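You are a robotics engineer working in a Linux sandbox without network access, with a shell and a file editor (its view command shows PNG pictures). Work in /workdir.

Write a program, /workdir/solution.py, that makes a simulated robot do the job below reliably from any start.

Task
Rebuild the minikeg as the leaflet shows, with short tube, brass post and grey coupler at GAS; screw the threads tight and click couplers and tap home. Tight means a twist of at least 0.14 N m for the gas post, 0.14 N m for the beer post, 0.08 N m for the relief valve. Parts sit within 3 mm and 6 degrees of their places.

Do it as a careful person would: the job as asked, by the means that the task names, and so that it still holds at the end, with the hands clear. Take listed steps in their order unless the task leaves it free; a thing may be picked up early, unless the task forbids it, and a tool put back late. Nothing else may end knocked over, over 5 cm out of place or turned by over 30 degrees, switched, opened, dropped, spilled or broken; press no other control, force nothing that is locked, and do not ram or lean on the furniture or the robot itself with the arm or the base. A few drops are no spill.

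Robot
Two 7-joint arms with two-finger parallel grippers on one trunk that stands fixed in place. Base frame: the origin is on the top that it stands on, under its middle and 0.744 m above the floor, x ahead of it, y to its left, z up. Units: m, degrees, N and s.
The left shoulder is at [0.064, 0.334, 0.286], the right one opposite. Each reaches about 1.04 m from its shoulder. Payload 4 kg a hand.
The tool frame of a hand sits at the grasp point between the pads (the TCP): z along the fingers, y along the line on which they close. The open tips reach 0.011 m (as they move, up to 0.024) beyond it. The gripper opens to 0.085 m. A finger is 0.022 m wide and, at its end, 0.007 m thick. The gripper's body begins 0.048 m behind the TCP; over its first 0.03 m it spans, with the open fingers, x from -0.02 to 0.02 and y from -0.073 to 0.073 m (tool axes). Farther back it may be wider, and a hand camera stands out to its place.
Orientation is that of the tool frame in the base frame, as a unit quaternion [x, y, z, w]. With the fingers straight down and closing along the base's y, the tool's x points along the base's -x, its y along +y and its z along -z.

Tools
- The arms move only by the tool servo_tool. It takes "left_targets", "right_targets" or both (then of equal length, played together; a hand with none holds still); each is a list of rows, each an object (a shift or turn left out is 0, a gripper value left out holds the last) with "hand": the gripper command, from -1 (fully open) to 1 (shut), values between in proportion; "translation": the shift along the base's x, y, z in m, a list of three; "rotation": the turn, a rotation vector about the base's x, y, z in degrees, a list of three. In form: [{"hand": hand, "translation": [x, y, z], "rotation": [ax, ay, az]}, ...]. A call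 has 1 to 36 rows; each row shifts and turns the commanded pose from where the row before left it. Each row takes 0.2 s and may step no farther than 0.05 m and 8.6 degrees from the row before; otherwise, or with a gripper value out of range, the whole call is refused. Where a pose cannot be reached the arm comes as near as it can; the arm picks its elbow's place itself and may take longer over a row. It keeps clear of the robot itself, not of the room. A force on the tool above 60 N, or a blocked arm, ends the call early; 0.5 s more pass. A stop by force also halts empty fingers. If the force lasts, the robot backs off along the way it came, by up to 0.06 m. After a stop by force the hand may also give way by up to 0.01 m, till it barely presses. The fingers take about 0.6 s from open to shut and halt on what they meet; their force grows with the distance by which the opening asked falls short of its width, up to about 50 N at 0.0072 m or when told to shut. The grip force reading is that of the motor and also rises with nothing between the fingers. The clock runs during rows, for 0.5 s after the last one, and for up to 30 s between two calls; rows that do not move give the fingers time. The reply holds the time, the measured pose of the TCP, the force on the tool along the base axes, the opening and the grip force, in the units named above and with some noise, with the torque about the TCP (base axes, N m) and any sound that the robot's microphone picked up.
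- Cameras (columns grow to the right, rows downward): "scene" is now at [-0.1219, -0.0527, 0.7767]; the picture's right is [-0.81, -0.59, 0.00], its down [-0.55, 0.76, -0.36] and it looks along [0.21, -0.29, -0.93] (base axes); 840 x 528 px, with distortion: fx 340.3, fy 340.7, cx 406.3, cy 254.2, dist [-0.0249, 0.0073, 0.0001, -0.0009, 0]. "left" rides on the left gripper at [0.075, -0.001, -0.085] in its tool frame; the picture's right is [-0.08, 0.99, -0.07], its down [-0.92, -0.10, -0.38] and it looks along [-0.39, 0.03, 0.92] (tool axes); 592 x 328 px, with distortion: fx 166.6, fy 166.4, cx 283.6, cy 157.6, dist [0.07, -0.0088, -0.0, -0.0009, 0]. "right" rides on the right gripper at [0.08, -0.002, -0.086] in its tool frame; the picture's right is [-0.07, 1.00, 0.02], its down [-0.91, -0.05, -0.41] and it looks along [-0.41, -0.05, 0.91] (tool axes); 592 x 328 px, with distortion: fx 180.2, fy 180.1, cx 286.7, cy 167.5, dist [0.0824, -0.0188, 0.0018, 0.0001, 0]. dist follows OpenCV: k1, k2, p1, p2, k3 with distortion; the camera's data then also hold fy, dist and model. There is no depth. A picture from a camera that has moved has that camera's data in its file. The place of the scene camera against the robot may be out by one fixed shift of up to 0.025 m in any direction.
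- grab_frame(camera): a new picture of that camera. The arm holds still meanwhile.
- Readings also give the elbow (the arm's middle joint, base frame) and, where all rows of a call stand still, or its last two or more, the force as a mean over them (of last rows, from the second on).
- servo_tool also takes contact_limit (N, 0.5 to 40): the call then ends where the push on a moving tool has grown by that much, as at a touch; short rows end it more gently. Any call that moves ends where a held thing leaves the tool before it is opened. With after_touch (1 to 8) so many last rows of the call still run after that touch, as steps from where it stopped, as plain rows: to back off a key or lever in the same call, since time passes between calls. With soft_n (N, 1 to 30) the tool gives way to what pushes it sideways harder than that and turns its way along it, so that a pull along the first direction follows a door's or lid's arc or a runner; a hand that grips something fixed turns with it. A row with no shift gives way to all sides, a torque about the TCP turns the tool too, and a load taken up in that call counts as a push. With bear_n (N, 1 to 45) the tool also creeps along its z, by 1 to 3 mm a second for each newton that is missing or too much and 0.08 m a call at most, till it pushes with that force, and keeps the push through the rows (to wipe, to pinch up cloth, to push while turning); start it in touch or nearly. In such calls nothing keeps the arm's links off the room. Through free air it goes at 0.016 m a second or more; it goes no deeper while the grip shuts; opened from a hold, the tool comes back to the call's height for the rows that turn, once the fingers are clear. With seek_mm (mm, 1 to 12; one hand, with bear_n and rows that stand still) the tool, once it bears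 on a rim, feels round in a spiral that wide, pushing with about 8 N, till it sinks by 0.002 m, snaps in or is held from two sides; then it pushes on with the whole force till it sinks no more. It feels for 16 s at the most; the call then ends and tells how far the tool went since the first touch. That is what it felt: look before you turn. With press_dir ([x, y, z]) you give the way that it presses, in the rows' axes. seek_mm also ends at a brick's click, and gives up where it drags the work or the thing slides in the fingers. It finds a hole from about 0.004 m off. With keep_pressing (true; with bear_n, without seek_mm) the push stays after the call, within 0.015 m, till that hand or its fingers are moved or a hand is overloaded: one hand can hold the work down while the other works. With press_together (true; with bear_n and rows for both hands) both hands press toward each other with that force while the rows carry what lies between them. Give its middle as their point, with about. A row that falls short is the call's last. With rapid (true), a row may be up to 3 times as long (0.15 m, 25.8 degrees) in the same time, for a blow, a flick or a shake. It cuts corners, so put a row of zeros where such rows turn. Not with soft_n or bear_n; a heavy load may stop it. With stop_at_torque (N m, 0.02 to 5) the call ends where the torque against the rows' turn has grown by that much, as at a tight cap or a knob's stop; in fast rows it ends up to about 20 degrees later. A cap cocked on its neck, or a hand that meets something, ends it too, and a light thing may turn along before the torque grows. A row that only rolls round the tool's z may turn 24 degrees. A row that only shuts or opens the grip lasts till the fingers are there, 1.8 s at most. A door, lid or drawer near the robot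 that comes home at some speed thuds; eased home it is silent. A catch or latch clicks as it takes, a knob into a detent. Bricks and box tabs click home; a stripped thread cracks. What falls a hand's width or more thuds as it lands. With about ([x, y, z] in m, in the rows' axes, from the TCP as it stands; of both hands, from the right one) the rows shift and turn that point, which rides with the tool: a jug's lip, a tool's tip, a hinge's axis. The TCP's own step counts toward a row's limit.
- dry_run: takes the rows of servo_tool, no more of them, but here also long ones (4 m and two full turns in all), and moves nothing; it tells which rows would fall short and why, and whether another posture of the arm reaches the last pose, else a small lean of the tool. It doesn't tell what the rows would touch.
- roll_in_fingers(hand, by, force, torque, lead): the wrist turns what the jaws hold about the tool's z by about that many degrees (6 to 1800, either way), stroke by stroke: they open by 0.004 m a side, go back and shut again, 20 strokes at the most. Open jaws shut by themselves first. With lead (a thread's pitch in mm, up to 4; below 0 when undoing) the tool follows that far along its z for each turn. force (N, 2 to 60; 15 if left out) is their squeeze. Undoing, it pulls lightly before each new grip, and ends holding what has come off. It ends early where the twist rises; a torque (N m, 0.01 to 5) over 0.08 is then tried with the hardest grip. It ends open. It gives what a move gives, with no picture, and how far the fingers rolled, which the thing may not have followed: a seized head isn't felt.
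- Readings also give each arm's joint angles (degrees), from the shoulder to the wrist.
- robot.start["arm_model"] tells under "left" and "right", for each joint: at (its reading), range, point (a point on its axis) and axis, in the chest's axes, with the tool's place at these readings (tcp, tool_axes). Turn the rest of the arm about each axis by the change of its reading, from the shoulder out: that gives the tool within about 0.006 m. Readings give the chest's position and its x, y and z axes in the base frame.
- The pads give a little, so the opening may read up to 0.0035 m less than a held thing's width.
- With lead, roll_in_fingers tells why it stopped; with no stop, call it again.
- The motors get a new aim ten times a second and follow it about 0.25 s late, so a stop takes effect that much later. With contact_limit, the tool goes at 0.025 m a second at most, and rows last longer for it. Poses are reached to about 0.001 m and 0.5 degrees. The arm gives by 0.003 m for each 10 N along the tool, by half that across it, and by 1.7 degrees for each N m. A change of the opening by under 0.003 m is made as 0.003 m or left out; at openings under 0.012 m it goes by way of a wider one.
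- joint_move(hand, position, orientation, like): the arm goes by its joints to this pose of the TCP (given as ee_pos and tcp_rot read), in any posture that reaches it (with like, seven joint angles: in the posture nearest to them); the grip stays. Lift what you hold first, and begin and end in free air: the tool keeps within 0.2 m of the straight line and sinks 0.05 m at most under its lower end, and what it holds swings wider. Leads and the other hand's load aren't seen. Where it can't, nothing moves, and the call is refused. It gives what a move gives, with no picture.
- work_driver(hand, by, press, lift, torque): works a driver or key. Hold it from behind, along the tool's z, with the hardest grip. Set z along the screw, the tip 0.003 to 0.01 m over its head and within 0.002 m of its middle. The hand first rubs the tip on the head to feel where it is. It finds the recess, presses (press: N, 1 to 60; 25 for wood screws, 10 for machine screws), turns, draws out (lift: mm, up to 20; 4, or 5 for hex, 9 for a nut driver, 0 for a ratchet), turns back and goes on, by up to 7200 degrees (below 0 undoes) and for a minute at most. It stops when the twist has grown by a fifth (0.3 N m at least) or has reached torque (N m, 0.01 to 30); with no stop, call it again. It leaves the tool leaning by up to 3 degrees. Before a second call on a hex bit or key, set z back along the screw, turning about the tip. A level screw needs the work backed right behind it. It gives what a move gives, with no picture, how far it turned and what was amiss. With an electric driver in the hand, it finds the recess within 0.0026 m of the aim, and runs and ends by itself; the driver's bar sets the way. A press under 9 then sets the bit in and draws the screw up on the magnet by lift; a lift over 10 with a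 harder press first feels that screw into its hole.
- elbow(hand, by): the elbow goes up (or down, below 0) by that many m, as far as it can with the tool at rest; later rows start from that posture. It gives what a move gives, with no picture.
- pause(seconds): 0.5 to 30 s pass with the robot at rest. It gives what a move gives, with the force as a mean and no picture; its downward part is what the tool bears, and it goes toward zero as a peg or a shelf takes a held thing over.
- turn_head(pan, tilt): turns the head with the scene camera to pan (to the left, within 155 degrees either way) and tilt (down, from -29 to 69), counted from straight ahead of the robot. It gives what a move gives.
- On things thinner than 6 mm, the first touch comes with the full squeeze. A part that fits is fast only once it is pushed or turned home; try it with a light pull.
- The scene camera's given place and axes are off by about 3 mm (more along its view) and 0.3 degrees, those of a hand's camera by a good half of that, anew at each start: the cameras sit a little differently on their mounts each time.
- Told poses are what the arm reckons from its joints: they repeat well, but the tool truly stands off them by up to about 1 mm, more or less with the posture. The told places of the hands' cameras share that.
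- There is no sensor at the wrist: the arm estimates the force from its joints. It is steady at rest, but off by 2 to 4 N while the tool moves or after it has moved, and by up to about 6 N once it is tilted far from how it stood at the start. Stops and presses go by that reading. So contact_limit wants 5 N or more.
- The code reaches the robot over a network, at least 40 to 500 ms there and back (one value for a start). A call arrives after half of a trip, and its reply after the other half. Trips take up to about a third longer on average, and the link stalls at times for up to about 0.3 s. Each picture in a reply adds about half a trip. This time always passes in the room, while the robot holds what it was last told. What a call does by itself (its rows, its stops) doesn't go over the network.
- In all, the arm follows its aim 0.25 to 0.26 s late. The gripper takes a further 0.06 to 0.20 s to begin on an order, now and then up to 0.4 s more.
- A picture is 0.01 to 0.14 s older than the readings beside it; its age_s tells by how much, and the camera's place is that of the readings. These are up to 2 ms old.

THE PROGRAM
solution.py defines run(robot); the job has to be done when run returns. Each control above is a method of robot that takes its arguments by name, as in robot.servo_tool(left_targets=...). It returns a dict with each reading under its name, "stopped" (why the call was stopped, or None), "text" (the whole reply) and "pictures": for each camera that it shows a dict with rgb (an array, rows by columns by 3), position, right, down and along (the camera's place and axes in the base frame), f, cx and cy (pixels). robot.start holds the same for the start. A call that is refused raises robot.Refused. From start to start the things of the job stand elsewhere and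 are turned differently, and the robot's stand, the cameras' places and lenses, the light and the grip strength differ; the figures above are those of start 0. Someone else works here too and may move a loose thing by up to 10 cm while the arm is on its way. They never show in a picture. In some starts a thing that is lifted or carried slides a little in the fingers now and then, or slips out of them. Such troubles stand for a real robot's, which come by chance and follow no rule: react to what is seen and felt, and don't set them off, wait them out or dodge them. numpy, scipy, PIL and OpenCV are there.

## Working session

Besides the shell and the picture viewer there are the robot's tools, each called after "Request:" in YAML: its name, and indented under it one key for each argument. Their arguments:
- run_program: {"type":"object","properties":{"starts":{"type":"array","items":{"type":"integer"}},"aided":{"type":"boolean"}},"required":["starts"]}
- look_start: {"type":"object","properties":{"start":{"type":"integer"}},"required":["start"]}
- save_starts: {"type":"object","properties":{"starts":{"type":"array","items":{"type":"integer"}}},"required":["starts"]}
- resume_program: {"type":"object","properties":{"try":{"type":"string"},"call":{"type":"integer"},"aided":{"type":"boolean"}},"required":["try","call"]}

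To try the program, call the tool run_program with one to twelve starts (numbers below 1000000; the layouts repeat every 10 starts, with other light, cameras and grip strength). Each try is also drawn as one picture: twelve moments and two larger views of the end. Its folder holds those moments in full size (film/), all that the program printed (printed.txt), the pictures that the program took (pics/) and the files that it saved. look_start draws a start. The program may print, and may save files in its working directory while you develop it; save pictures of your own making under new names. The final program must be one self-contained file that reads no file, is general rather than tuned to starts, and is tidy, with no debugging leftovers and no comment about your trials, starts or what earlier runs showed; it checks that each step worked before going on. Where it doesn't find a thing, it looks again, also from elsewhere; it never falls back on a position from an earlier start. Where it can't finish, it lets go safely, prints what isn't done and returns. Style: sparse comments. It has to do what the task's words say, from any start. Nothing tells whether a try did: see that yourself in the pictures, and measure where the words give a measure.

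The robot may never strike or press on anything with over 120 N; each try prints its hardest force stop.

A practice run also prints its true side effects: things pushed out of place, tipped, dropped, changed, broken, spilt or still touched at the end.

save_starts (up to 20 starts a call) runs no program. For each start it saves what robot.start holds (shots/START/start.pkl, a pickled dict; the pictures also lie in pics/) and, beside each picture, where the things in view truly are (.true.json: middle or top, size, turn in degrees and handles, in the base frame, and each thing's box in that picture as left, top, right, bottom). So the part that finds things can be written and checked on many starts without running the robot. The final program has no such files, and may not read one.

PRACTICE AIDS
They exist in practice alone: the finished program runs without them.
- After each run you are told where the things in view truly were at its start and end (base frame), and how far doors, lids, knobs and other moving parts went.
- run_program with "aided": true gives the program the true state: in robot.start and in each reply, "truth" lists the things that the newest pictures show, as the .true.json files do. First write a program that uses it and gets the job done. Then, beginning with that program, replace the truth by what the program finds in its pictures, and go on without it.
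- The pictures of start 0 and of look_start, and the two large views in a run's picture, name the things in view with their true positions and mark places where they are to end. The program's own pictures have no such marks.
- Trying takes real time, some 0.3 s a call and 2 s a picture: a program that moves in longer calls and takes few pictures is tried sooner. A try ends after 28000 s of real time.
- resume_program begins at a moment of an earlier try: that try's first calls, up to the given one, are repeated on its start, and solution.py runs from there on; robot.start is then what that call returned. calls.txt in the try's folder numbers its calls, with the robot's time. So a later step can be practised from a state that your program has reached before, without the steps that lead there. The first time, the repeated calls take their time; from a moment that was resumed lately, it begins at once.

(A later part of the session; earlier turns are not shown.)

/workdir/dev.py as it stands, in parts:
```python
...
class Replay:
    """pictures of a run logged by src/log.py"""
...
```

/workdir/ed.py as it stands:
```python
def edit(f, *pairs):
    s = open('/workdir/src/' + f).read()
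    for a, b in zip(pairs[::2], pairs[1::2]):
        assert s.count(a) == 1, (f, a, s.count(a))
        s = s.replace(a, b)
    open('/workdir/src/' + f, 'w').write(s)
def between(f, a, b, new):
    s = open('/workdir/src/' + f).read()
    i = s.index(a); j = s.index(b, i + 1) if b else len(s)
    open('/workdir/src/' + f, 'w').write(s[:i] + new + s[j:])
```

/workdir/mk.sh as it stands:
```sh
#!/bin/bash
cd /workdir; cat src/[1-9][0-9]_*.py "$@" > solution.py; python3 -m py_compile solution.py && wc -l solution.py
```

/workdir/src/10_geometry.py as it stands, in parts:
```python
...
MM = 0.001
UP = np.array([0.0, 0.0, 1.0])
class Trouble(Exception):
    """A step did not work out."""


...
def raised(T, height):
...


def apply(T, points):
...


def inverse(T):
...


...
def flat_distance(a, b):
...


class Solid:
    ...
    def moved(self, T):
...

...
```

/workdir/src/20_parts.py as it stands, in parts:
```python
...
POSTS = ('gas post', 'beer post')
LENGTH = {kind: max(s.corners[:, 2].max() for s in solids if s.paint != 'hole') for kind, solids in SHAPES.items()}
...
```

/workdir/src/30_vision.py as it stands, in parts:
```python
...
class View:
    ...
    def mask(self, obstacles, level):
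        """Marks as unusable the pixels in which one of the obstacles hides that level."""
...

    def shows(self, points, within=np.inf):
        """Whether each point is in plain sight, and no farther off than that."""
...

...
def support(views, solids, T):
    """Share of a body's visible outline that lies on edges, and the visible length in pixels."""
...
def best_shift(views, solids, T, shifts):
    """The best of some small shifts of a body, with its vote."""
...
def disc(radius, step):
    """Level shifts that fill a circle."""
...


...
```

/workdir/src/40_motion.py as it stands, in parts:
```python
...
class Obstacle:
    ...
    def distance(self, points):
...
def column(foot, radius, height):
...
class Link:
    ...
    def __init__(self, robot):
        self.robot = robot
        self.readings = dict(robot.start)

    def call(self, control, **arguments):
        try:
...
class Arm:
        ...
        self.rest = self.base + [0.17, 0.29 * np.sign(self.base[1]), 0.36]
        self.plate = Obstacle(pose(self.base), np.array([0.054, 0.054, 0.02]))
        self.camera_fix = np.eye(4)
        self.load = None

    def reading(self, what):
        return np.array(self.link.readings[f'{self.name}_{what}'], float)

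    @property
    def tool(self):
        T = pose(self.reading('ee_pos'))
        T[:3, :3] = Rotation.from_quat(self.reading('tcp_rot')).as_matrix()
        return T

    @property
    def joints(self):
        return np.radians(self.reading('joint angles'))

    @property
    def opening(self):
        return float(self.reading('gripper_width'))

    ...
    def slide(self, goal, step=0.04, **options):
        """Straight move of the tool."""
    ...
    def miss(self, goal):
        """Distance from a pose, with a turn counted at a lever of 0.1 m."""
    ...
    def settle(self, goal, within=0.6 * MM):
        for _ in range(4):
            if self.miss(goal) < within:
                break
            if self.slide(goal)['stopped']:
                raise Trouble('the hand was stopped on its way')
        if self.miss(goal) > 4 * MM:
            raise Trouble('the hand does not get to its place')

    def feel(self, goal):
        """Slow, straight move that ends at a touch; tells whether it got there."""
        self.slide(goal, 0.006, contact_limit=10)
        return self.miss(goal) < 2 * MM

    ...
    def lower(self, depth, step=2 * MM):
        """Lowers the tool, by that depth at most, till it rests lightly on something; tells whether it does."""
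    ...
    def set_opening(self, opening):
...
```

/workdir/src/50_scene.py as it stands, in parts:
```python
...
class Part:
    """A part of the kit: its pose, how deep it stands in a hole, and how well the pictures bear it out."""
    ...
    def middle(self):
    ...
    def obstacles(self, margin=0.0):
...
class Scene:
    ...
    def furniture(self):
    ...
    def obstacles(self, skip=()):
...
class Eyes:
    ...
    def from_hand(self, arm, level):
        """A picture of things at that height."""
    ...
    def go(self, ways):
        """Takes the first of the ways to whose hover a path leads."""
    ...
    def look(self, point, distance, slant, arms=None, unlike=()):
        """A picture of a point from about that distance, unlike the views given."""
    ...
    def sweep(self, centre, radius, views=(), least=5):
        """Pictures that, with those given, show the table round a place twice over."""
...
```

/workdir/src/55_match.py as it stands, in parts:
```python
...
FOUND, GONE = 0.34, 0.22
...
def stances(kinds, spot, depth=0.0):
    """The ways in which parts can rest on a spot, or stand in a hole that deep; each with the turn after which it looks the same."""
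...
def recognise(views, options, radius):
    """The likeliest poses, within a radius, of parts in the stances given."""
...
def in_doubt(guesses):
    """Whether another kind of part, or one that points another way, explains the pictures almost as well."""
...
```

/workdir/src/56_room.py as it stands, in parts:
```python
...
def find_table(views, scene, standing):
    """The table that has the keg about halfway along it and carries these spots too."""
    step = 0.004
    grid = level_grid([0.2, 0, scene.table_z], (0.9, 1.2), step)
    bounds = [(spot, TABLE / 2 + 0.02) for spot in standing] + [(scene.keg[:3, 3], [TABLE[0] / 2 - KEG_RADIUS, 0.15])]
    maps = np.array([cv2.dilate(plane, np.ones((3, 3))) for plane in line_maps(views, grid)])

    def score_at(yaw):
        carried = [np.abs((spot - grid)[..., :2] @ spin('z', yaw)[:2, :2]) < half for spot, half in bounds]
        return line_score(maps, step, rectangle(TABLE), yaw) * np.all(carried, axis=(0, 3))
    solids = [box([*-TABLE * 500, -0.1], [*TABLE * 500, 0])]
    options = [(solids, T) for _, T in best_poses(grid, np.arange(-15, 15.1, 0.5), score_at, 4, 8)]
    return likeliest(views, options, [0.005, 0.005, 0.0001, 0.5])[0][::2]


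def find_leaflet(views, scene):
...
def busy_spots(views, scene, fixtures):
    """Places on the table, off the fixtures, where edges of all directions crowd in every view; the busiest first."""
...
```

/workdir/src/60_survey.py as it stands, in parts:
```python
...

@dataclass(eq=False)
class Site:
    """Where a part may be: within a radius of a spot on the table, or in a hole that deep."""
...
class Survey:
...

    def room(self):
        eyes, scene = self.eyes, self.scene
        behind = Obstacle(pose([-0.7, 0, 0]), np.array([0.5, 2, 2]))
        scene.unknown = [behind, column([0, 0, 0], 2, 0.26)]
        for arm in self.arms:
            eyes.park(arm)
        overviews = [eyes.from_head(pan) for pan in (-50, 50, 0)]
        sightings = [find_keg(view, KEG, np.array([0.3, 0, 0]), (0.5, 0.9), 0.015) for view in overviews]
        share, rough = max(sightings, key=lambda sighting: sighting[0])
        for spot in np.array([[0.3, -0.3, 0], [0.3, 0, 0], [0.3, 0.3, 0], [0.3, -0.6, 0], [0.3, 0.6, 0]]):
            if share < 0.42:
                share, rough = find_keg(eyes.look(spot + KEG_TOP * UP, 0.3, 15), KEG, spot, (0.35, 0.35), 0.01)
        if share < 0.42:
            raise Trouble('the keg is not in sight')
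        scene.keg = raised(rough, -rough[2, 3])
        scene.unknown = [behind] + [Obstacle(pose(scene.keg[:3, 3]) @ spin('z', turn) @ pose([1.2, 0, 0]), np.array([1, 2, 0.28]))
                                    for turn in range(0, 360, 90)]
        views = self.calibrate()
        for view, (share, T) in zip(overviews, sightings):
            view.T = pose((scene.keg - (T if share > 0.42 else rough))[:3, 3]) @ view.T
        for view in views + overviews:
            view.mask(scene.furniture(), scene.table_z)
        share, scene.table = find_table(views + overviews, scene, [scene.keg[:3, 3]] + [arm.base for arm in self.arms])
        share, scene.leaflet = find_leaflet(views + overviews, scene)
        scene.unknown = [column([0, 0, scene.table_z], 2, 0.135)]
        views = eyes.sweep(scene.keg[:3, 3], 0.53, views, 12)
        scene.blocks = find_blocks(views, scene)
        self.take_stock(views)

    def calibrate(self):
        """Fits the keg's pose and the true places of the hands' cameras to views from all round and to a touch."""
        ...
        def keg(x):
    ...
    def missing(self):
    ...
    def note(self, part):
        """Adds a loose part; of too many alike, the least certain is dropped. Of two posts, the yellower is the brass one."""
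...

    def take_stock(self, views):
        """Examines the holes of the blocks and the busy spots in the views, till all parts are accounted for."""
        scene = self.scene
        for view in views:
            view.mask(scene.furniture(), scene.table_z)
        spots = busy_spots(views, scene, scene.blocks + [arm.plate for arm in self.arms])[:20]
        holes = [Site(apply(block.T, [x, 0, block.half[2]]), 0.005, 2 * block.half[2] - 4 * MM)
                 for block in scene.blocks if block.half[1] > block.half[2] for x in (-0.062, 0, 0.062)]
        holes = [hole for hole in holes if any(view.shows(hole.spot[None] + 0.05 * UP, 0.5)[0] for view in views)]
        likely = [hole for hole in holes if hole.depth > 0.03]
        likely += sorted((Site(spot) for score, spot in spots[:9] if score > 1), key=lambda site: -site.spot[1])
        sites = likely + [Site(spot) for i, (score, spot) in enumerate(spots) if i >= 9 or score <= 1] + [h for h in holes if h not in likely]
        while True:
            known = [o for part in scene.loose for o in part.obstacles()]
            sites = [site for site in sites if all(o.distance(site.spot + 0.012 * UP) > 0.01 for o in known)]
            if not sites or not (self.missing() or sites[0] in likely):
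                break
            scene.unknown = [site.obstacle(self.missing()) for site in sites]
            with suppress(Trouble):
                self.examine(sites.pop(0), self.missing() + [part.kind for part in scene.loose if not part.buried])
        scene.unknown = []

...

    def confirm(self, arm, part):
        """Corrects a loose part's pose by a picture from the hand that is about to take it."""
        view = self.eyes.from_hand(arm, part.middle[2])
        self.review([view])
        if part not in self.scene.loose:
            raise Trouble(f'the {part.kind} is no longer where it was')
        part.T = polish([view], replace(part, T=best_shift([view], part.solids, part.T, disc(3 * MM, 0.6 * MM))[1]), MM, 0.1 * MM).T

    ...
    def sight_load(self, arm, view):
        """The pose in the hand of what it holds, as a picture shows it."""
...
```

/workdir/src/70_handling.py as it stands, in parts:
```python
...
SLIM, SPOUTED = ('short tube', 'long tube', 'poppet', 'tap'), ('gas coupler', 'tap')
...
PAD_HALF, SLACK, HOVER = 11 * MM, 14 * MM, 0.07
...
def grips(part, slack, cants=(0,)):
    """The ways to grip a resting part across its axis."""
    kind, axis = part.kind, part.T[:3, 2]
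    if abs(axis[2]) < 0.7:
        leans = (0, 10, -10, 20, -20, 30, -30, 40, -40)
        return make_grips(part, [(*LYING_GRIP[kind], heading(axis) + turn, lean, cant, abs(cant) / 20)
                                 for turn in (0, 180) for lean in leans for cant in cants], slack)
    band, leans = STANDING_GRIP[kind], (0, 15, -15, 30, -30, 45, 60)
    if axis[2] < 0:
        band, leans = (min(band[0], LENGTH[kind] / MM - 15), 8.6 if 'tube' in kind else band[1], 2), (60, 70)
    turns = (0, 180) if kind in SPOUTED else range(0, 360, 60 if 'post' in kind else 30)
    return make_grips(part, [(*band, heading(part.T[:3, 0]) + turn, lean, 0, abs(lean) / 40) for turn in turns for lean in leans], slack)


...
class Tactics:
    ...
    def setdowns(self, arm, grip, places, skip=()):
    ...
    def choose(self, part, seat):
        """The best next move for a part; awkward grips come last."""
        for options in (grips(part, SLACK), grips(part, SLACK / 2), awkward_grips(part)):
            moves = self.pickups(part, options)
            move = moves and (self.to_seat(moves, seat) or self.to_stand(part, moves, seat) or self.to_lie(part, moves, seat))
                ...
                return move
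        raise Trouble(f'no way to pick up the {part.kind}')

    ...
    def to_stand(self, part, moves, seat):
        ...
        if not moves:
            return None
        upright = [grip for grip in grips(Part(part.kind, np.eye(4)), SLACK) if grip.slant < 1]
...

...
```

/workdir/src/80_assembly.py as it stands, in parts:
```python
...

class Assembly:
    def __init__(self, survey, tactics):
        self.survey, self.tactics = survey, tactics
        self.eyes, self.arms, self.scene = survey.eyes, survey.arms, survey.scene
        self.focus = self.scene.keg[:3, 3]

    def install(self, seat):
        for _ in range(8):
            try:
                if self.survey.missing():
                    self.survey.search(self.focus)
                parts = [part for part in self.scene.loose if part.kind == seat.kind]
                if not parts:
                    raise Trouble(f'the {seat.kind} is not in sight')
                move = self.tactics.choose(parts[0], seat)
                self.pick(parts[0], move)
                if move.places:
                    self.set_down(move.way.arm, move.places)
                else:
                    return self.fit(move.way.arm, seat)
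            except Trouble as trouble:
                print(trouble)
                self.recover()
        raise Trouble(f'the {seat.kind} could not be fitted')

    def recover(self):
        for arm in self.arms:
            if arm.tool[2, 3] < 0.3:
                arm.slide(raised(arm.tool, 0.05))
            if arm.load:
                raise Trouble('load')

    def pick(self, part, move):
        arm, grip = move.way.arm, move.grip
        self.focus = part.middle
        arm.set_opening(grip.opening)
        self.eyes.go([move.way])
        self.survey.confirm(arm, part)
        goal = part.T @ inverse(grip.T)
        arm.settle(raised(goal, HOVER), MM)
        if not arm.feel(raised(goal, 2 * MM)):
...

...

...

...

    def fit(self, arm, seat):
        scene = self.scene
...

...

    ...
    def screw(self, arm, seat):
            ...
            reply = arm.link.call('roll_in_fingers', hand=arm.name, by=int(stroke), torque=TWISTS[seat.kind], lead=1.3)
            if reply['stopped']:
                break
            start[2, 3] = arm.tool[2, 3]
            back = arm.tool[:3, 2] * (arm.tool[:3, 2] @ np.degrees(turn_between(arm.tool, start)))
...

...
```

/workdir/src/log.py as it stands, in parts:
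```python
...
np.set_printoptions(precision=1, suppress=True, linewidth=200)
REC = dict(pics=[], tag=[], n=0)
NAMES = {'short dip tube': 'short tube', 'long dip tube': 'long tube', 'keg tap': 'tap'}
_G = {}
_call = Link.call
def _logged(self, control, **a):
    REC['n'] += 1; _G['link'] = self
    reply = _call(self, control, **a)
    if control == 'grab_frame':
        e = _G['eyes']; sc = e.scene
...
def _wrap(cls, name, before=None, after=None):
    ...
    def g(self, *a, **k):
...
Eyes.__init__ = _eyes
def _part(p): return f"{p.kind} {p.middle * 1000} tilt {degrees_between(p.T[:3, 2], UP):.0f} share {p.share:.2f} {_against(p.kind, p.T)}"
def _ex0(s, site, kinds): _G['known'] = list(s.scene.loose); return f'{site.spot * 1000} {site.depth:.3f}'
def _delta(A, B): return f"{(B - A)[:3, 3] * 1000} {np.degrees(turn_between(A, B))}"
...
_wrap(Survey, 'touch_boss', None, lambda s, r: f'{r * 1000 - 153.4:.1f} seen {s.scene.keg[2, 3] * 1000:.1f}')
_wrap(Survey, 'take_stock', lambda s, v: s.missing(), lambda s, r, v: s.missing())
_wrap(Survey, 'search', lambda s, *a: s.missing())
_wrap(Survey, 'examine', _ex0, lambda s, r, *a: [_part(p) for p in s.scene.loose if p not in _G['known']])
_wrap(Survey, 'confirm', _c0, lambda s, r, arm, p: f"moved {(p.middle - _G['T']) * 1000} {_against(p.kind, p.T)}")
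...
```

```bash
cd /workdir && grep -h "stopped" data/018_*/printed.txt runs/01[0-5]*/printed.txt runs/004*/printed.txt | grep -v "twist at" | cut -c1-330 | sort | uniq | head -20
python3 - <<'E'
from ed import *
edit('10_geometry.py', '''    """A step did not work out."""
''', '''    """A step did not work out, but may be tried again."""


class Impasse(Exception):
    """The job cannot go on."""
''')
between('60_survey.py', '@dataclass(eq=False)\nclass Site', '    def room(self)', '''BUSY, ASTRAY = 1.15, 0.15


@dataclass(eq=False)
class Site:
    """Where a part may be: within a radius of a spot, or in a hole that deep; and how likely that is."""
    spot: np.ndarray
    radius: float
    promise: float
    depth: float = 0.0

    @property
    def wide(self):
        return self.radius > 0.05

    def obstacle(self, kinds):
        if self.wide:
            return column(self.spot, self.radius, 0.05)
        height = max(LENGTH[part.kind] - part.buried for part, _ in stances([*kinds, 'poppet'], self.spot, self.depth))
        return column(self.spot, 0.045, height)


class Survey:
    """Finds the keg, the furniture and the parts, and finds them again when they have moved."""

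    def __init__(self, eyes):
        self.eyes, self.arms, self.planner, self.scene = eyes, eyes.arms, eyes.planner, eyes.scene
        self.leads = []

''')
edit('60_survey.py', "raise Trouble('the keg is not in sight')", "raise Impasse('the keg is not in sight')",
'''        share, scene.table = find_table(views + overviews, scene, [scene.keg[:3, 3]] + [arm.base for arm in self.arms])
        share, scene.leaflet = find_leaflet(views + overviews, scene)
''', '''        for _ in range(4):
            scene.table = find_table(views + overviews, scene, [arm.base for arm in self.arms])
            share, leaflet = find_leaflet(views + overviews, scene)
            if share > 0.45:
                break
            views.append(eyes.look(scene.keg[:3, 3], 0.45, 25, unlike=views[-2:]))
        else:
            raise Impasse('the leaflet is not in sight')
        scene.leaflet = leaflet
''', '''        self.take_stock(views)

    def calibrate''', '''        self.leads = self.holes() + self.busy_sites(views, Site(scene.keg[:3, 3], 0.55, 0))
        self.search()

    def calibrate''')
edit('56_room.py', "[0.005, 0.005, 0.0001, 0.5])[0][::2]", "[0.005, 0.005, 0.0001, 0.5])[0][2]")
between('60_survey.py', '    def take_stock', '    def confirm', '''    def holes(self):
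        return [Site(apply(block.T, [x, 0, block.half[2]]), 0.005, 2 if block.half[2] > 0.015 else 0.2, 2 * block.half[2] - 4 * MM)
                for block in self.scene.blocks if block.half[1] > block.half[2] for x in (-0.062, 0, 0.062)]

    def busy_sites(self, views, area):
        """The spots in an area that look as if a part lay there, and a few that might."""
        scene = self.scene
        for view in views:
            view.mask(scene.furniture(), scene.table_z)
        known = [o for part in scene.loose for o in part.obstacles(6 * MM)]
        spots = busy_spots(views, scene, scene.blocks + [arm.plate for arm in self.arms] + known)
        sites = [Site(spot, 0.028, min(score, BUSY)) for score, spot in spots if flat_distance(spot, area.spot) < area.radius]
        return sites[:min(sum(site.promise == BUSY for site in sites), len(self.missing())) + 3]

    def lose(self, spot):
        """Notes that a part has gone astray near a spot."""
        self.leads.append(Site(np.array([*spot[:2], self.scene.table_z]), ASTRAY, BUSY - 0.02))

    def search(self):
        """Follows the leads, the likeliest first and the whole table last, till all parts are accounted for."""
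        scene = self.scene
        self.leads.append(site := Site(scene.table[:3, 3], 0.8, 0))
        try:
            while self.leads and self.missing():
                scene.unknown = [lead.obstacle(self.missing()) for lead in self.leads if lead.promise or len(self.leads) == 1]
                site = max(self.leads, key=lambda lead: lead.promise - 0.01 * flat_distance(lead.spot, site.spot))
                self.leads.remove(site)
                with suppress(Trouble):
                    self.follow(site)
        finally:
            self.leads, scene.unknown = [], []

    def follow(self, site):
        scene = self.scene
        if site.wide:
            views = self.eyes.sweep(site.spot, site.radius, least=5 if site.promise else 10)
            self.review(views)
            self.leads += self.busy_sites(views, site)
        elif all(o.distance(site.spot + 0.012 * UP) > 0.01 for part in scene.loose for o in part.obstacles()):
            part = self.examine(site, self.missing() + [part.kind for part in scene.loose if not part.buried and site.promise <= BUSY])
            if part:
                self.note(part)
            elif site.promise >= BUSY and not site.depth:
                self.lose(site.spot)

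    def examine(self, site, kinds):
        """The part, of one of these kinds, that close-ups show at a site."""
        options, views = stances(sorted(set(kinds)), site.spot, site.depth), []
        aim = site.spot + (0.03 if site.depth else 0.015) * UP
        known = [o for part in self.scene.loose for o in part.obstacles(2 * MM)]
        solid = known + self.scene.furniture() * (not site.depth)
        for slant in (15, 35, 35, 15) if options else ():
            views.append(self.eyes.look(aim, 0.145, slant, unlike=views))
            views[-1].mask(known, self.scene.table_z)
            if len(views) > 1:
                guesses = [g for g in recognise(views, options, site.radius) if all(o.distance(g.spine).min() > 0 for o in solid)]
                share = guesses and min(guesses[0].share, support(views[-1:], guesses[0].solids, guesses[0].T)[0] + 0.1)
                if not share or share < GONE:
                    break
                if share > FOUND and guesses[0].evidence > 35 and (len(views) == 4 or not in_doubt(guesses)):
                    return guesses[0]
        return None

    def review(self, views):
        """Forgets the loose parts that the views show to be gone."""
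        for part in list(self.scene.loose):
            near = [view for view in views if view.shows(part.middle[None], 0.25)[0]]
            if near:
                T = best_shift(near, part.solids, part.T, disc(3 * MM, MM))[1]
                share, length = support(near, part.solids, T)
                if share < GONE and length > 60:
                    self.doubt(part)

    def doubt(self, part):
        """Has a part looked for afresh, beginning where it was thought to be."""
        if part in self.scene.loose:
            self.scene.loose.remove(part)
        hole = [site for site in self.holes() if part.buried and flat_distance(site.spot, part.middle) < 0.01]
        self.leads.append(replace(hole[0], promise=2) if hole else Site(np.array([*part.middle[:2], self.scene.table_z]), 0.02, 2))

''')
edit('50_scene.py', '''    @property
    def foot(self):''', '''    @property
    def spine(self):
        return apply(self.T, np.outer(np.linspace(0.1, 0.9, 5), LENGTH[self.kind] * UP))

    @property
    def foot(self):''')
edit('70_handling.py', "turns = (0, 180) if kind in SPOUTED else range(0, 360, 60 if 'post' in kind else 30)", "turns = (0, 180) if kind in SPOUTED else range(30, 390, 60 if kind in POSTS else 30)",
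 "raise Trouble(f'no way to pick up the {part.kind}')", "return None")
between('80_assembly.py', 'class Assembly', '    def fit(self', '''class Assembly:
    def __init__(self, survey, tactics):
        self.survey, self.tactics = survey, tactics
        self.eyes, self.arms, self.scene = survey.eyes, survey.arms, survey.scene
        self.origin = None

    def install(self, seat):
        troubles = Counter()
        for _ in range(12):
            try:
                self.survey.search()
                part, move = self.next_move(seat)
                self.pick(part, move)
                if not move.places:
                    return self.fit(move.way.arm, seat)
                self.set_down(move.way.arm, move.places)
            except Trouble as trouble:
                print(f'Trouble with the {seat.kind}: {trouble}')
                self.recover()
                troubles[str(trouble)] += 1
                if troubles[str(trouble)] == 3:
                    break
        raise Impasse(f'the {seat.kind} could not be fitted')

    def next_move(self, seat):
        parts = [part for part in self.scene.loose if part.kind == seat.kind]
        if not parts:
            raise Impasse(f'the {seat.kind} is not in sight')
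        for part in parts:
            move = self.tactics.choose(part, seat)
            if move:
                return part, move
        self.survey.doubt(parts[0])
        raise Trouble('no way to pick it up')

    def recover(self):
        for arm in self.arms:
            if arm.load:
                arm.set_opening(0)
                with suppress(Trouble):
                    self.check_grip(arm)
            if arm.tool[2, 3] < 0.3:
                arm.slide(raised(arm.tool, 0.05), 0.02)
            if arm.load:
                raise Impasse('load')

    def pick(self, part, move):
        arm, grip = move.way.arm, move.grip
        arm.set_opening(grip.opening)
        self.eyes.go([move.way])
        self.survey.confirm(arm, part)
        goal = part.T @ inverse(grip.T)
        arm.settle(raised(goal, HOVER), MM)
        if not arm.feel(raised(goal, 2 * MM)):
            self.survey.doubt(part)
            raise Trouble('the hand met something on its way down')
        arm.settle(goal)
        arm.set_opening(0)
        self.scene.loose.remove(part)
        arm.load, self.origin = grip, part
        self.check_grip(arm)
        arm.slide(raised(goal, HOVER), 0.02)
        self.check_grip(arm)
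        self.survey.sight_load(arm, self.eyes.from_hand(arm, arm.tool[2, 3] - 0.15))

    def check_grip(self, arm):
        if not -5 * MM < arm.opening - arm.load.width < 3 * MM:
            self.survey.doubt(Part(arm.load.kind, arm.tool @ arm.load.T))
            arm.set_opening(arm.load.opening)
            arm.load = None
            raise Trouble('it is not in the hand')

    def let_go(self, arm, lift=HOVER):
        arm.set_opening(arm.load.opening)
        arm.load = None
        arm.slide(raised(arm.tool, lift), 0.02)

    def set_down(self, arm, places):
        way = self.eyes.go(self.tactics.setdowns(arm, arm.load, places))
        self.check_grip(arm)
        self.survey.sight_load(arm, self.eyes.from_hand(arm, self.scene.table_z))
        goal = places[way.index] @ inverse(arm.load.T)
        arm.settle(raised(goal, HOVER), MM)
        if arm.feel(raised(goal, 3 * MM)):
            arm.lower(9 * MM)
        self.survey.doubt(Part(arm.load.kind, places[way.index]))
        self.let_go(arm)
        self.eyes.from_hand(arm, self.scene.table_z)

''')
edit('90_run.py', 'except Trouble as trouble', 'except (Trouble, Impasse) as trouble')
edit('40_motion.py', '''        self.readings = dict(robot.start)
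''', '''        self.readings = dict(robot.start)
        self.knocks = 0
''', '''        if reply['stopped']:
            raise Trouble(f"the {self.name} arm was stopped: {reply['stopped']}")''', '''        if reply['stopped']:
            self.link.knocks += 'left the tool' not in reply['stopped']
            raise (Impasse if self.link.knocks > 2 else Trouble)(reply['stopped'])''')
E
python3 - <<'E'
from dev import *
R = Replay('data/018_start48')
for i in (155,156,157): print(R.pics[i]['read'])
E
```

```text
      [170 joint_move] stopped (right hand): the force on the tool passed its limit at 82 N (the readings are from after the stop); the commanded pose is now the measured one
      [220 joint_move] heard: thud | stopped (right hand): the held thing left the tool; the commanded pose is now the measured one
   [10 turn_head] the head leant on something, up to 64 N | hardest press of base, trunk or arm so far: 79 N | stopped: the robot was blocked; the commanded pose is now the measured one
   [10 turn_head] the head leant on something, up to 81 N | hardest press of base, trunk or arm so far: 81 N | stopped: the robot was blocked; the commanded pose is now the measured one
   [138 roll_in_fingers] fingers rolled: 0.0 | strokes: 0 | stopped: the jaws are shut, and hold nothing
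   [139 roll_in_fingers] fingers rolled: 0.0 | strokes: 0 | stopped: the jaws are shut, and hold nothing
   [357 servo_tool] stopped in row 14 (right hand): the force on the tool changed by as much as was asked; the commanded pose now lies on the row's line, as far along as the tool got
   [424 servo_tool] stopped in row 14 (right hand): the force on the tool changed by as much as was asked; the commanded pose now lies on the row's line, as far along as the tool got
   [443 roll_in_fingers] heard: thud | stops so far: 1, the hardest at 60 N | fingers rolled: 91.0 | strokes: 3 | stopped: the grip shut on nothing
   [6 turn_head] the head leant on something, up to 78 N | hardest press of base, trunk or arm so far: 78 N | stopped: the robot was blocked; the commanded pose is now the measured one
   [6 turn_head] the head leant on something, up to 79 N | hardest press of base, trunk or arm so far: 79 N | stopped: the robot was blocked; the commanded pose is now the measured one
   [6 turn_head] the head leant on something, up to 81 N | hardest press of base, trunk or arm so far: 81 N | stopped: the robot was blocked; the commanded pose is now the measured one
STOPPED servo_tool stopped in row 2 (right hand): the force on the tool passed its limit at 60 N (the readings are from after the stop); the commanded pose is now the measured one
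[357] touch: pos [ 244.3 -324.   174.3] F [0.9 0.  1. ] Tq [-0.13  0.13  0.1 ] w 30.0 grip 40.2 stop stopped in row 14 (right hand): the force on the tool changed by as much as was asked; the commanded pose now lies on the row's line, as far along as the tool got
[424] touch: pos [ 229.5 -208.8  174.5] F [2.6 2.  1.3] Tq [-0.22  0.24  0.05] w 30.0 grip 40.4 stop stopped in row 14 (right hand): the force on the tool changed by as much as was asked; the commanded pose now lies on the row's line, as far along as the tool got
the right arm was stopped: stopped (right hand): the held thing left the tool; the commanded pose is now the measured one
{'clock': 1602.1, 'left_ee_pos': [0.2296, 0.6205, 0.3601], 'left_tcp_rot': [0.001, 1.0, -0.002, 0.0], 'left_gripper_width': 0.0852, 'left_joint angles': [-53.5, 3.2, 7.0, 93.5, -0.5, 83.5, -119.3], 'right_ee_pos': [0.4561, -0.5955, 0.0959], 'right_tcp_rot': [0.387, 0.885, -0.106, 0.236], 'right_gripper_width': 0.0343, 'right_joint angles': [-27.0, 29.2, 0.7, 127.6, 118.4, 11.0, 43.9]}
{'clock': 1614.5, 'left_ee_pos': [0.2296, 0.6205, 0.3601], 'left_tcp_rot': [0.001, 1.0, -0.002, 0.0], 'left_gripper_width': 0.0852, 'left_joint angles': [-53.5, 3.2, 7.0, 93.5, -0.5, 83.5, -119.3], 'right_ee_pos': [0.4556, -0.5955, 0.0955], 'right_tcp_rot': [0.377, 0.89, -0.101, 0.236], 'right_gripper_width': 0.0343, 'right_joint angles': [-29.8, 29.2, -2.0, 127.8, 119.8, 11.3, 44.6]}
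{'clock': 1628.2, 'left_ee_pos': [0.2296, 0.6204, 0.3601], 'left_tcp_rot': [0.001, 1.0, -0.001, 0.0], 'left_gripper_width': 0.0852, 'left_joint angles': [-53.5, 3.1, 7.0, 93.5, -0.5, 83.5, -119.3], 'right_ee_pos': [0.4575, -0.5959, 0.097], 'right_tcp_rot': [0.38, 0.888, -0.103, 0.237], 'right_gripper_width': 0.0201, 'right_joint angles': [-28.3, 29.1, -0.5, 127.5, 118.8, 10.7, 44.9]}
```

```bash
cd /workdir && python3 - <<'E'
from ed import *
edit('40_motion.py', '''        self.slide(goal, 0.006, contact_limit=10)
        return self.miss(goal) < 2 * MM''', '''        return not self.slide(goal, 0.006, contact_limit=10)['stopped'] or self.miss(goal) < 1.5 * MM''')
edit('60_survey.py', '''        self.leads = []

''', '''        self.leads, self.sweeps_left = [], 2

''', '''        self.leads.append(site := Site(scene.table[:3, 3], 0.8, 0))
''', '''        site = Site(scene.table[:3, 3], 0.8, 0)
        self.leads += [site] * (self.sweeps_left > 0)
''', '''            self.review(views)
            self.leads +=''', '''            self.sweeps_left -= not site.promise
            self.review(views)
            self.leads +=''')
edit('log.py', "_G = {}\n", '''_G = {}
import builtins as _b
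def print(*a):
    if 'f' not in _G: _G['f'] = open('log.txt', 'w')
    _b.print(*a, file=_G['f'], flush=True)
    if str(a[0]).startswith(('Trouble', 'Stopped', 'END', 'Not ')): _b.print(*a)
''', "_wrap(Survey, 'take_stock', lambda s, v: s.missing(), lambda s, r, v: s.missing())\n", "", "_wrap(Survey, 'search', lambda s, *a: s.missing())\n", "_wrap(Survey, 'search')\n_wrap(Survey, 'busy_sites', lambda s, v, a: f'{a.spot * 1000} {a.radius} {s.missing()}', lambda s, r, *a: [round(float(q.promise), 2) for q in r])\n",
"lambda s, r, *a: [_part(p) for p in s.scene.loose if p not in _G['known']])", "lambda s, r, *a: r and _part(r))",
"share {p.share:.2f} ", "share {p.share:.2f} ev {p.evidence:.0f} ", "{site.depth:.3f}'", "{site.depth:.3f} promise {site.promise:.2f}'",
"    reply = _call(self, control, **a)\n", "    if self.readings['clock'] > 3500: raise SystemError('dev time cap')\n    reply = _call(self, control, **a)\n    REC['calls'].append((REC['n'], control, a, '/'.join(REC['tag']), {k: v for k, v in reply.items() if k not in ('pictures', 'truth', 'text')}))\n",
"tag=[], n=0", "tag=[], calls=[], n=0")
E
./mk.sh src/log.py
```

```text
2010 solution.py
```

Request:
run_program:
  starts: [40,41,42,44,45,47]
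  aided: true

```text
start 40: the program ran to its end; ended at 1829 s after 970 calls; force stops 0; side effects: none; picture: runs/019_start40/film.png
truly, at the start (base frame, m): party minikeg middle [0.229, -0.302, 0.074], turned 93.0 degrees; short dip tube middle [0.399, -0.039, 0.018], turned 142.0 degrees; poppet middle [0.22, -0.729, 0.017], turned -68.0 degrees; long dip tube middle [0.104, -0.127, 0.064], turned 119.0 degrees; poppet middle [0.143, -0.079, 0.05], turned -162.0 degrees; gas post middle [0.285, -0.021, 0.009], turned 136.0 degrees; gas coupler middle [0.333, -0.595, 0.009], turned -132.0 degrees; beer post middle [0.362, -0.512, 0.009], turned 157.0 degrees; beer coupler middle [0.286, -0.472, 0.012], turned 132.0 degrees; relief valve middle [0.358, -0.386, 0.006], turned -67.0 degrees; keg tap middle [0.198, -0.043, 0.058], turned 51.0 degrees; high oak block middle [0.143, -0.079, 0.016], turned 51.0 degrees; low oak block middle [0.177, -0.631, 0.006], turned 54.0 degrees
truly, at the end (base frame, m): party minikeg middle [0.23, -0.301, 0.074], turned 93.0 degrees; short dip tube middle [0.233, -0.358, 0.13], turned 39.0 degrees; poppet middle [0.225, -0.126, 0.002], turned 146.0 degrees; long dip tube middle [0.227, -0.243, 0.089], turned 177.0 degrees; poppet middle [0.233, -0.358, 0.166], turned 158.0 degrees; gas post middle [0.232, -0.359, 0.163], turned -159.0 degrees; gas coupler middle [0.223, -0.359, 0.19], turned 92.0 degrees; beer post middle [0.227, -0.243, 0.163], turned 144.0 degrees; beer coupler middle [0.227, -0.243, 0.19], turned -132.0 degrees; relief valve middle [0.261, -0.299, 0.156], turned -62.0 degrees; keg tap middle [0.247, -0.241, 0.234], turned 94.0 degrees; low oak block middle [0.177, -0.631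, 0.006], turned 54.0 degrees; leaflet middle [-0.113, -0.64, 0.129], turned 85.0 degrees
END t=1829 calls 970 pics 133 cpu 107

start 41: the program ran to its end; ended at 1873 s after 1000 calls; force stops 0; side effects: none; picture: runs/019_start41/film.png
truly, at the start (base frame, m): party minikeg middle [0.305, -0.256, 0.07], turned -64.0 degrees; short dip tube middle [0.271, -0.548, 0.014], turned 42.0 degrees; poppet middle [0.346, -0.613, 0.013], turned -1.0 degrees; long dip tube middle [0.187, 0.004, 0.06], turned 29.0 degrees; poppet middle [0.224, 0.054, 0.046], turned -93.0 degrees; gas post middle [0.317, -0.086, 0.005], turned -164.0 degrees; gas coupler middle [0.229, -0.516, 0.005], turned -96.0 degrees; beer post middle [0.333, -0.511, 0.005], turned 151.0 degrees; beer coupler middle [0.409, -0.007, 0.008], turned -40.0 degrees; keg tap middle [0.277, 0.092, 0.054], turned 54.0 degrees
truly, at the end (base frame, m): party minikeg middle [0.304, -0.257, 0.07], turned -64.0 degrees; poppet middle [0.329, -0.308, 0.162], turned 13.0 degrees; long dip tube middle [0.329, -0.309, 0.085], turned -56.0 degrees; poppet middle [0.279, -0.205, 0.162], turned -152.0 degrees; gas post middle [0.279, -0.205, 0.159], turned 47.0 degrees; gas coupler middle [0.288, -0.201, 0.186], turned -67.0 degrees; beer post middle [0.329, -0.309, 0.159], turned 119.0 degrees; beer coupler middle [0.329, -0.309, 0.186], turned 43.0 degrees; relief valve middle [0.275, -0.271, 0.152], turned -49.0 degrees; keg tap middle [0.312, -0.318, 0.229], turned -64.0 degrees; low oak block middle [0.123, -0.575, 0.002], turned 122.0 degrees
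END t=1873 calls 1000 pics 127 cpu 139

start 42: the program crashed; ended at 1545 s after 910 calls; force stops 0; side effects: none; picture: runs/019_start42/film.png
truly, at the start (base frame, m): party minikeg middle [0.292, -0.299, 0.073], turned 107.0 degrees; short dip tube middle [0.278, -0.547, 0.018], turned -153.0 degrees; poppet middle [0.222, -0.738, 0.016], turned -128.0 degrees; long dip tube middle [0.192, -0.117, 0.063], turned 99.0 degrees; poppet middle [0.162, -0.062, 0.049], turned -154.0 degrees; gas post middle [0.308, -0.474, 0.009], turned 142.0 degrees; gas coupler middle [0.354, -0.558, 0.008], turned -134.0 degrees; beer post middle [0.311, -0.028, 0.009], turned -65.0 degrees; beer coupler middle [0.303, 0.054, 0.011], turned 33.0 degrees; keg tap middle [0.15, 0.002, 0.057], turned 119.0 degrees; low oak block middle [0.148, -0.623, 0.026], turned 59.0 degrees
truly, at the end (base frame, m): party minikeg middle [0.292, -0.299, 0.073], turned 107.0 degrees; poppet middle [0.275, -0.244, 0.165], turned -81.0 degrees; poppet middle [0.308, -0.353, 0.165], turned -163.0 degrees; gas post middle [0.309, -0.354, 0.163], turned -55.0 degrees; gas coupler middle [0.299, -0.357, 0.19], turned 107.0 degrees; beer post middle [0.275, -0.243, 0.163], turned 128.0 degrees; beer coupler middle [0.275, -0.243, 0.19], turned -99.0 degrees; relief valve middle [0.322, -0.289, 0.155], turned -171.0 degrees; keg tap middle [0.295, -0.237, 0.234], turned 106.0 degrees; high oak block middle [0.162, -0.062, 0.016], turned 119.0 degrees
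Traceback (most recent call last):
  File "solution.py", line 2007, in run
    try: _run(robot)
         ~~~~^^^^^^^
  File "solution.py", line 1927, in run
    eyes.park(arm)
    ~~~~~~~~~^^^^^
  File "solution.py", line 1003, in park
    raise Trouble(f'no way to rest the {arm.name} arm')
<run_path>.Trouble: no way to rest the right arm
END t=1545 calls 910 pics 125 cpu 109
Traceback (most recent call last):
  File "solution.py", line 2007, in run
    try: _run(robot)
         ~~~~^^^^^^^
  File "solution.py", line 1927, in run
    eyes.park(arm)
    ~~~~~~~~~^^^^^
  File "solution.py", line 1003, in park
    raise Trouble(f'no way to rest the {arm.name} arm')
<run_path>.Trouble: no way to rest the right arm

start 44: the program ran to its end; ended at 2213 s after 1164 calls; force stops 0; side effects: none; picture: runs/019_start44/film.png
truly, at the start (base frame, m): party minikeg middle [0.276, -0.274, 0.073], turned -146.0 degrees; short dip tube middle [0.043, -0.439, 0.018], turned 72.0 degrees; poppet middle [0.407, -0.655, 0.016], turned 46.0 degrees; long dip tube middle [0.223, -0.08, 0.063], turned -140.0 degrees; poppet middle [0.214, -0.019, 0.049], turned -127.0 degrees; gas post middle [0.334, -0.049, 0.009], turned 22.0 degrees; gas coupler middle [0.288, -0.459, 0.009], turned -175.0 degrees; beer post middle [0.403, -0.465, 0.009], turned -64.0 degrees; beer coupler middle [0.182, 0.114, 0.011], turned 117.0 degrees; relief valve middle [0.441, -0.543, 0.006], turned -101.0 degrees; keg tap middle [0.225, 0.045, 0.057], turned 99.0 degrees; low oak block middle [0.212, -0.61, 0.006], turned 147.0 degrees
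truly, at the end (base frame, m): party minikeg middle [0.274, -0.273, 0.073], turned -145.0 degrees; poppet middle [0.121, -0.372, 0.002], turned -152.0 degrees; gas post middle [0.322, -0.24, 0.163], turned 109.0 degrees; gas coupler middle [0.326, -0.249, 0.19], turned -155.0 degrees; beer post middle [0.226, -0.306, 0.163], turned 175.0 degrees; beer coupler middle [0.226, -0.306, 0.19], turned -103.0 degrees; relief valve middle [0.256, -0.246, 0.155], turned 0.0 degrees; keg tap middle [0.215, -0.289, 0.233], turned -146.0 degrees; low oak block middle [0.212, -0.61, 0.006], turned 147.0 degrees; leaflet middle [-0.03, -0.688, 0.128], turned 87.0 degrees
Trouble with the gas coupler: stopped (right hand): the held thing left the tool; the commanded pose is now the measured one
Trouble with the beer coupler: it is not in the hand
END t=2213 calls 1164 pics 178 cpu 148

start 45: the program ran to its end; ended at 1778 s after 903 calls; force stops 0; side effects: none; picture: runs/019_start45/film.png
truly, at the start (base frame, m): party minikeg middle [0.219, -0.206, 0.076], turned 87.0 degrees; short dip tube middle [0.299, -0.376, 0.02], turned 5.0 degrees; poppet middle [0.181, -0.62, 0.018], turned -155.0 degrees; long dip tube middle [0.171, 0.007, 0.065], turned 41.0 degrees; poppet middle [0.198, 0.063, 0.051], turned 38.0 degrees; gas post middle [0.364, 0.074, 0.011], turned 61.0 degrees; gas coupler middle [0.364, -0.454, 0.011], turned -118.0 degrees; beer post middle [0.385, -0.076, 0.011], turned 95.0 degrees; beer coupler middle [0.397, -0.319, 0.014], turned -111.0 degrees; relief valve middle [0.243, -0.364, 0.008], turned 58.0 degrees; keg tap middle [0.242, 0.111, 0.059], turned 65.0 degrees
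truly, at the end (base frame, m): party minikeg middle [0.219, -0.206, 0.076], turned 87.0 degrees; poppet middle [0.222, -0.148, 0.167], turned -3.0 degrees; gas post middle [0.216, -0.264, 0.165], turned -119.0 degrees; gas coupler middle [0.206, -0.263, 0.192], turned 85.0 degrees; beer post middle [0.222, -0.148, 0.165], turned 2.0 degrees; beer coupler middle [0.222, -0.148, 0.192], turned -148.0 degrees; relief valve middle [0.251, -0.207, 0.158], turned -91.0 degrees; keg tap middle [0.242, -0.148, 0.236], turned 90.0 degrees; low oak block middle [0.096, -0.485, 0.008], turned 41.0 degrees
END t=1778 calls 903 pics 125 cpu 125

start 47: the program ran to its end; ended at 1647 s after 944 calls; force stops 0; side effects: none; picture: runs/019_start47/film.png
truly, at the start (base frame, m): party minikeg middle [0.265, -0.3, 0.074], turned -143.0 degrees; short dip tube middle [0.264, -0.664, 0.019], turned 165.0 degrees; poppet middle [0.385, -0.557, 0.017], turned -100.0 degrees; long dip tube middle [0.194, -0.083, 0.064], turned 100.0 degrees; poppet middle [0.181, -0.023, 0.05], turned 79.0 degrees; gas post middle [0.353, 0.056, 0.01], turned -160.0 degrees; gas coupler middle [0.361, -0.617, 0.009], turned -18.0 degrees; beer post middle [0.317, -0.069, 0.01], turned 177.0 degrees; beer coupler middle [0.427, -0.536, 0.012], turned 69.0 degrees; relief valve middle [0.111, -0.475, 0.007], turned 23.0 degrees; keg tap middle [0.187, 0.042, 0.058], turned 102.0 degrees; low oak block middle [0.198, -0.56, 0.007], turned 61.0 degrees; leaflet middle [-0.079, -0.623, 0.129], turned 85.0 degrees
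truly, at the end (base frame, m): party minikeg middle [0.264, -0.299, 0.074], turned -143.0 degrees; gas post middle [0.311, -0.264, 0.164], turned 11.0 degrees; gas coupler middle [0.316, -0.272, 0.191], turned -145.0 degrees; beer post middle [0.218, -0.333, 0.164], turned -80.0 degrees; beer coupler middle [0.218, -0.333, 0.191], turned -35.0 degrees; relief valve middle [0.245, -0.273, 0.156], turned -138.0 degrees; keg tap middle [0.207, -0.317, 0.233], turned -143.0 degrees; low oak block middle [0.198, -0.56, 0.007], turned 61.0 degrees; leaflet middle [-0.079, -0.623, 0.129], turned 85.0 degrees
END t=1647 calls 944 pics 131 cpu 110
```

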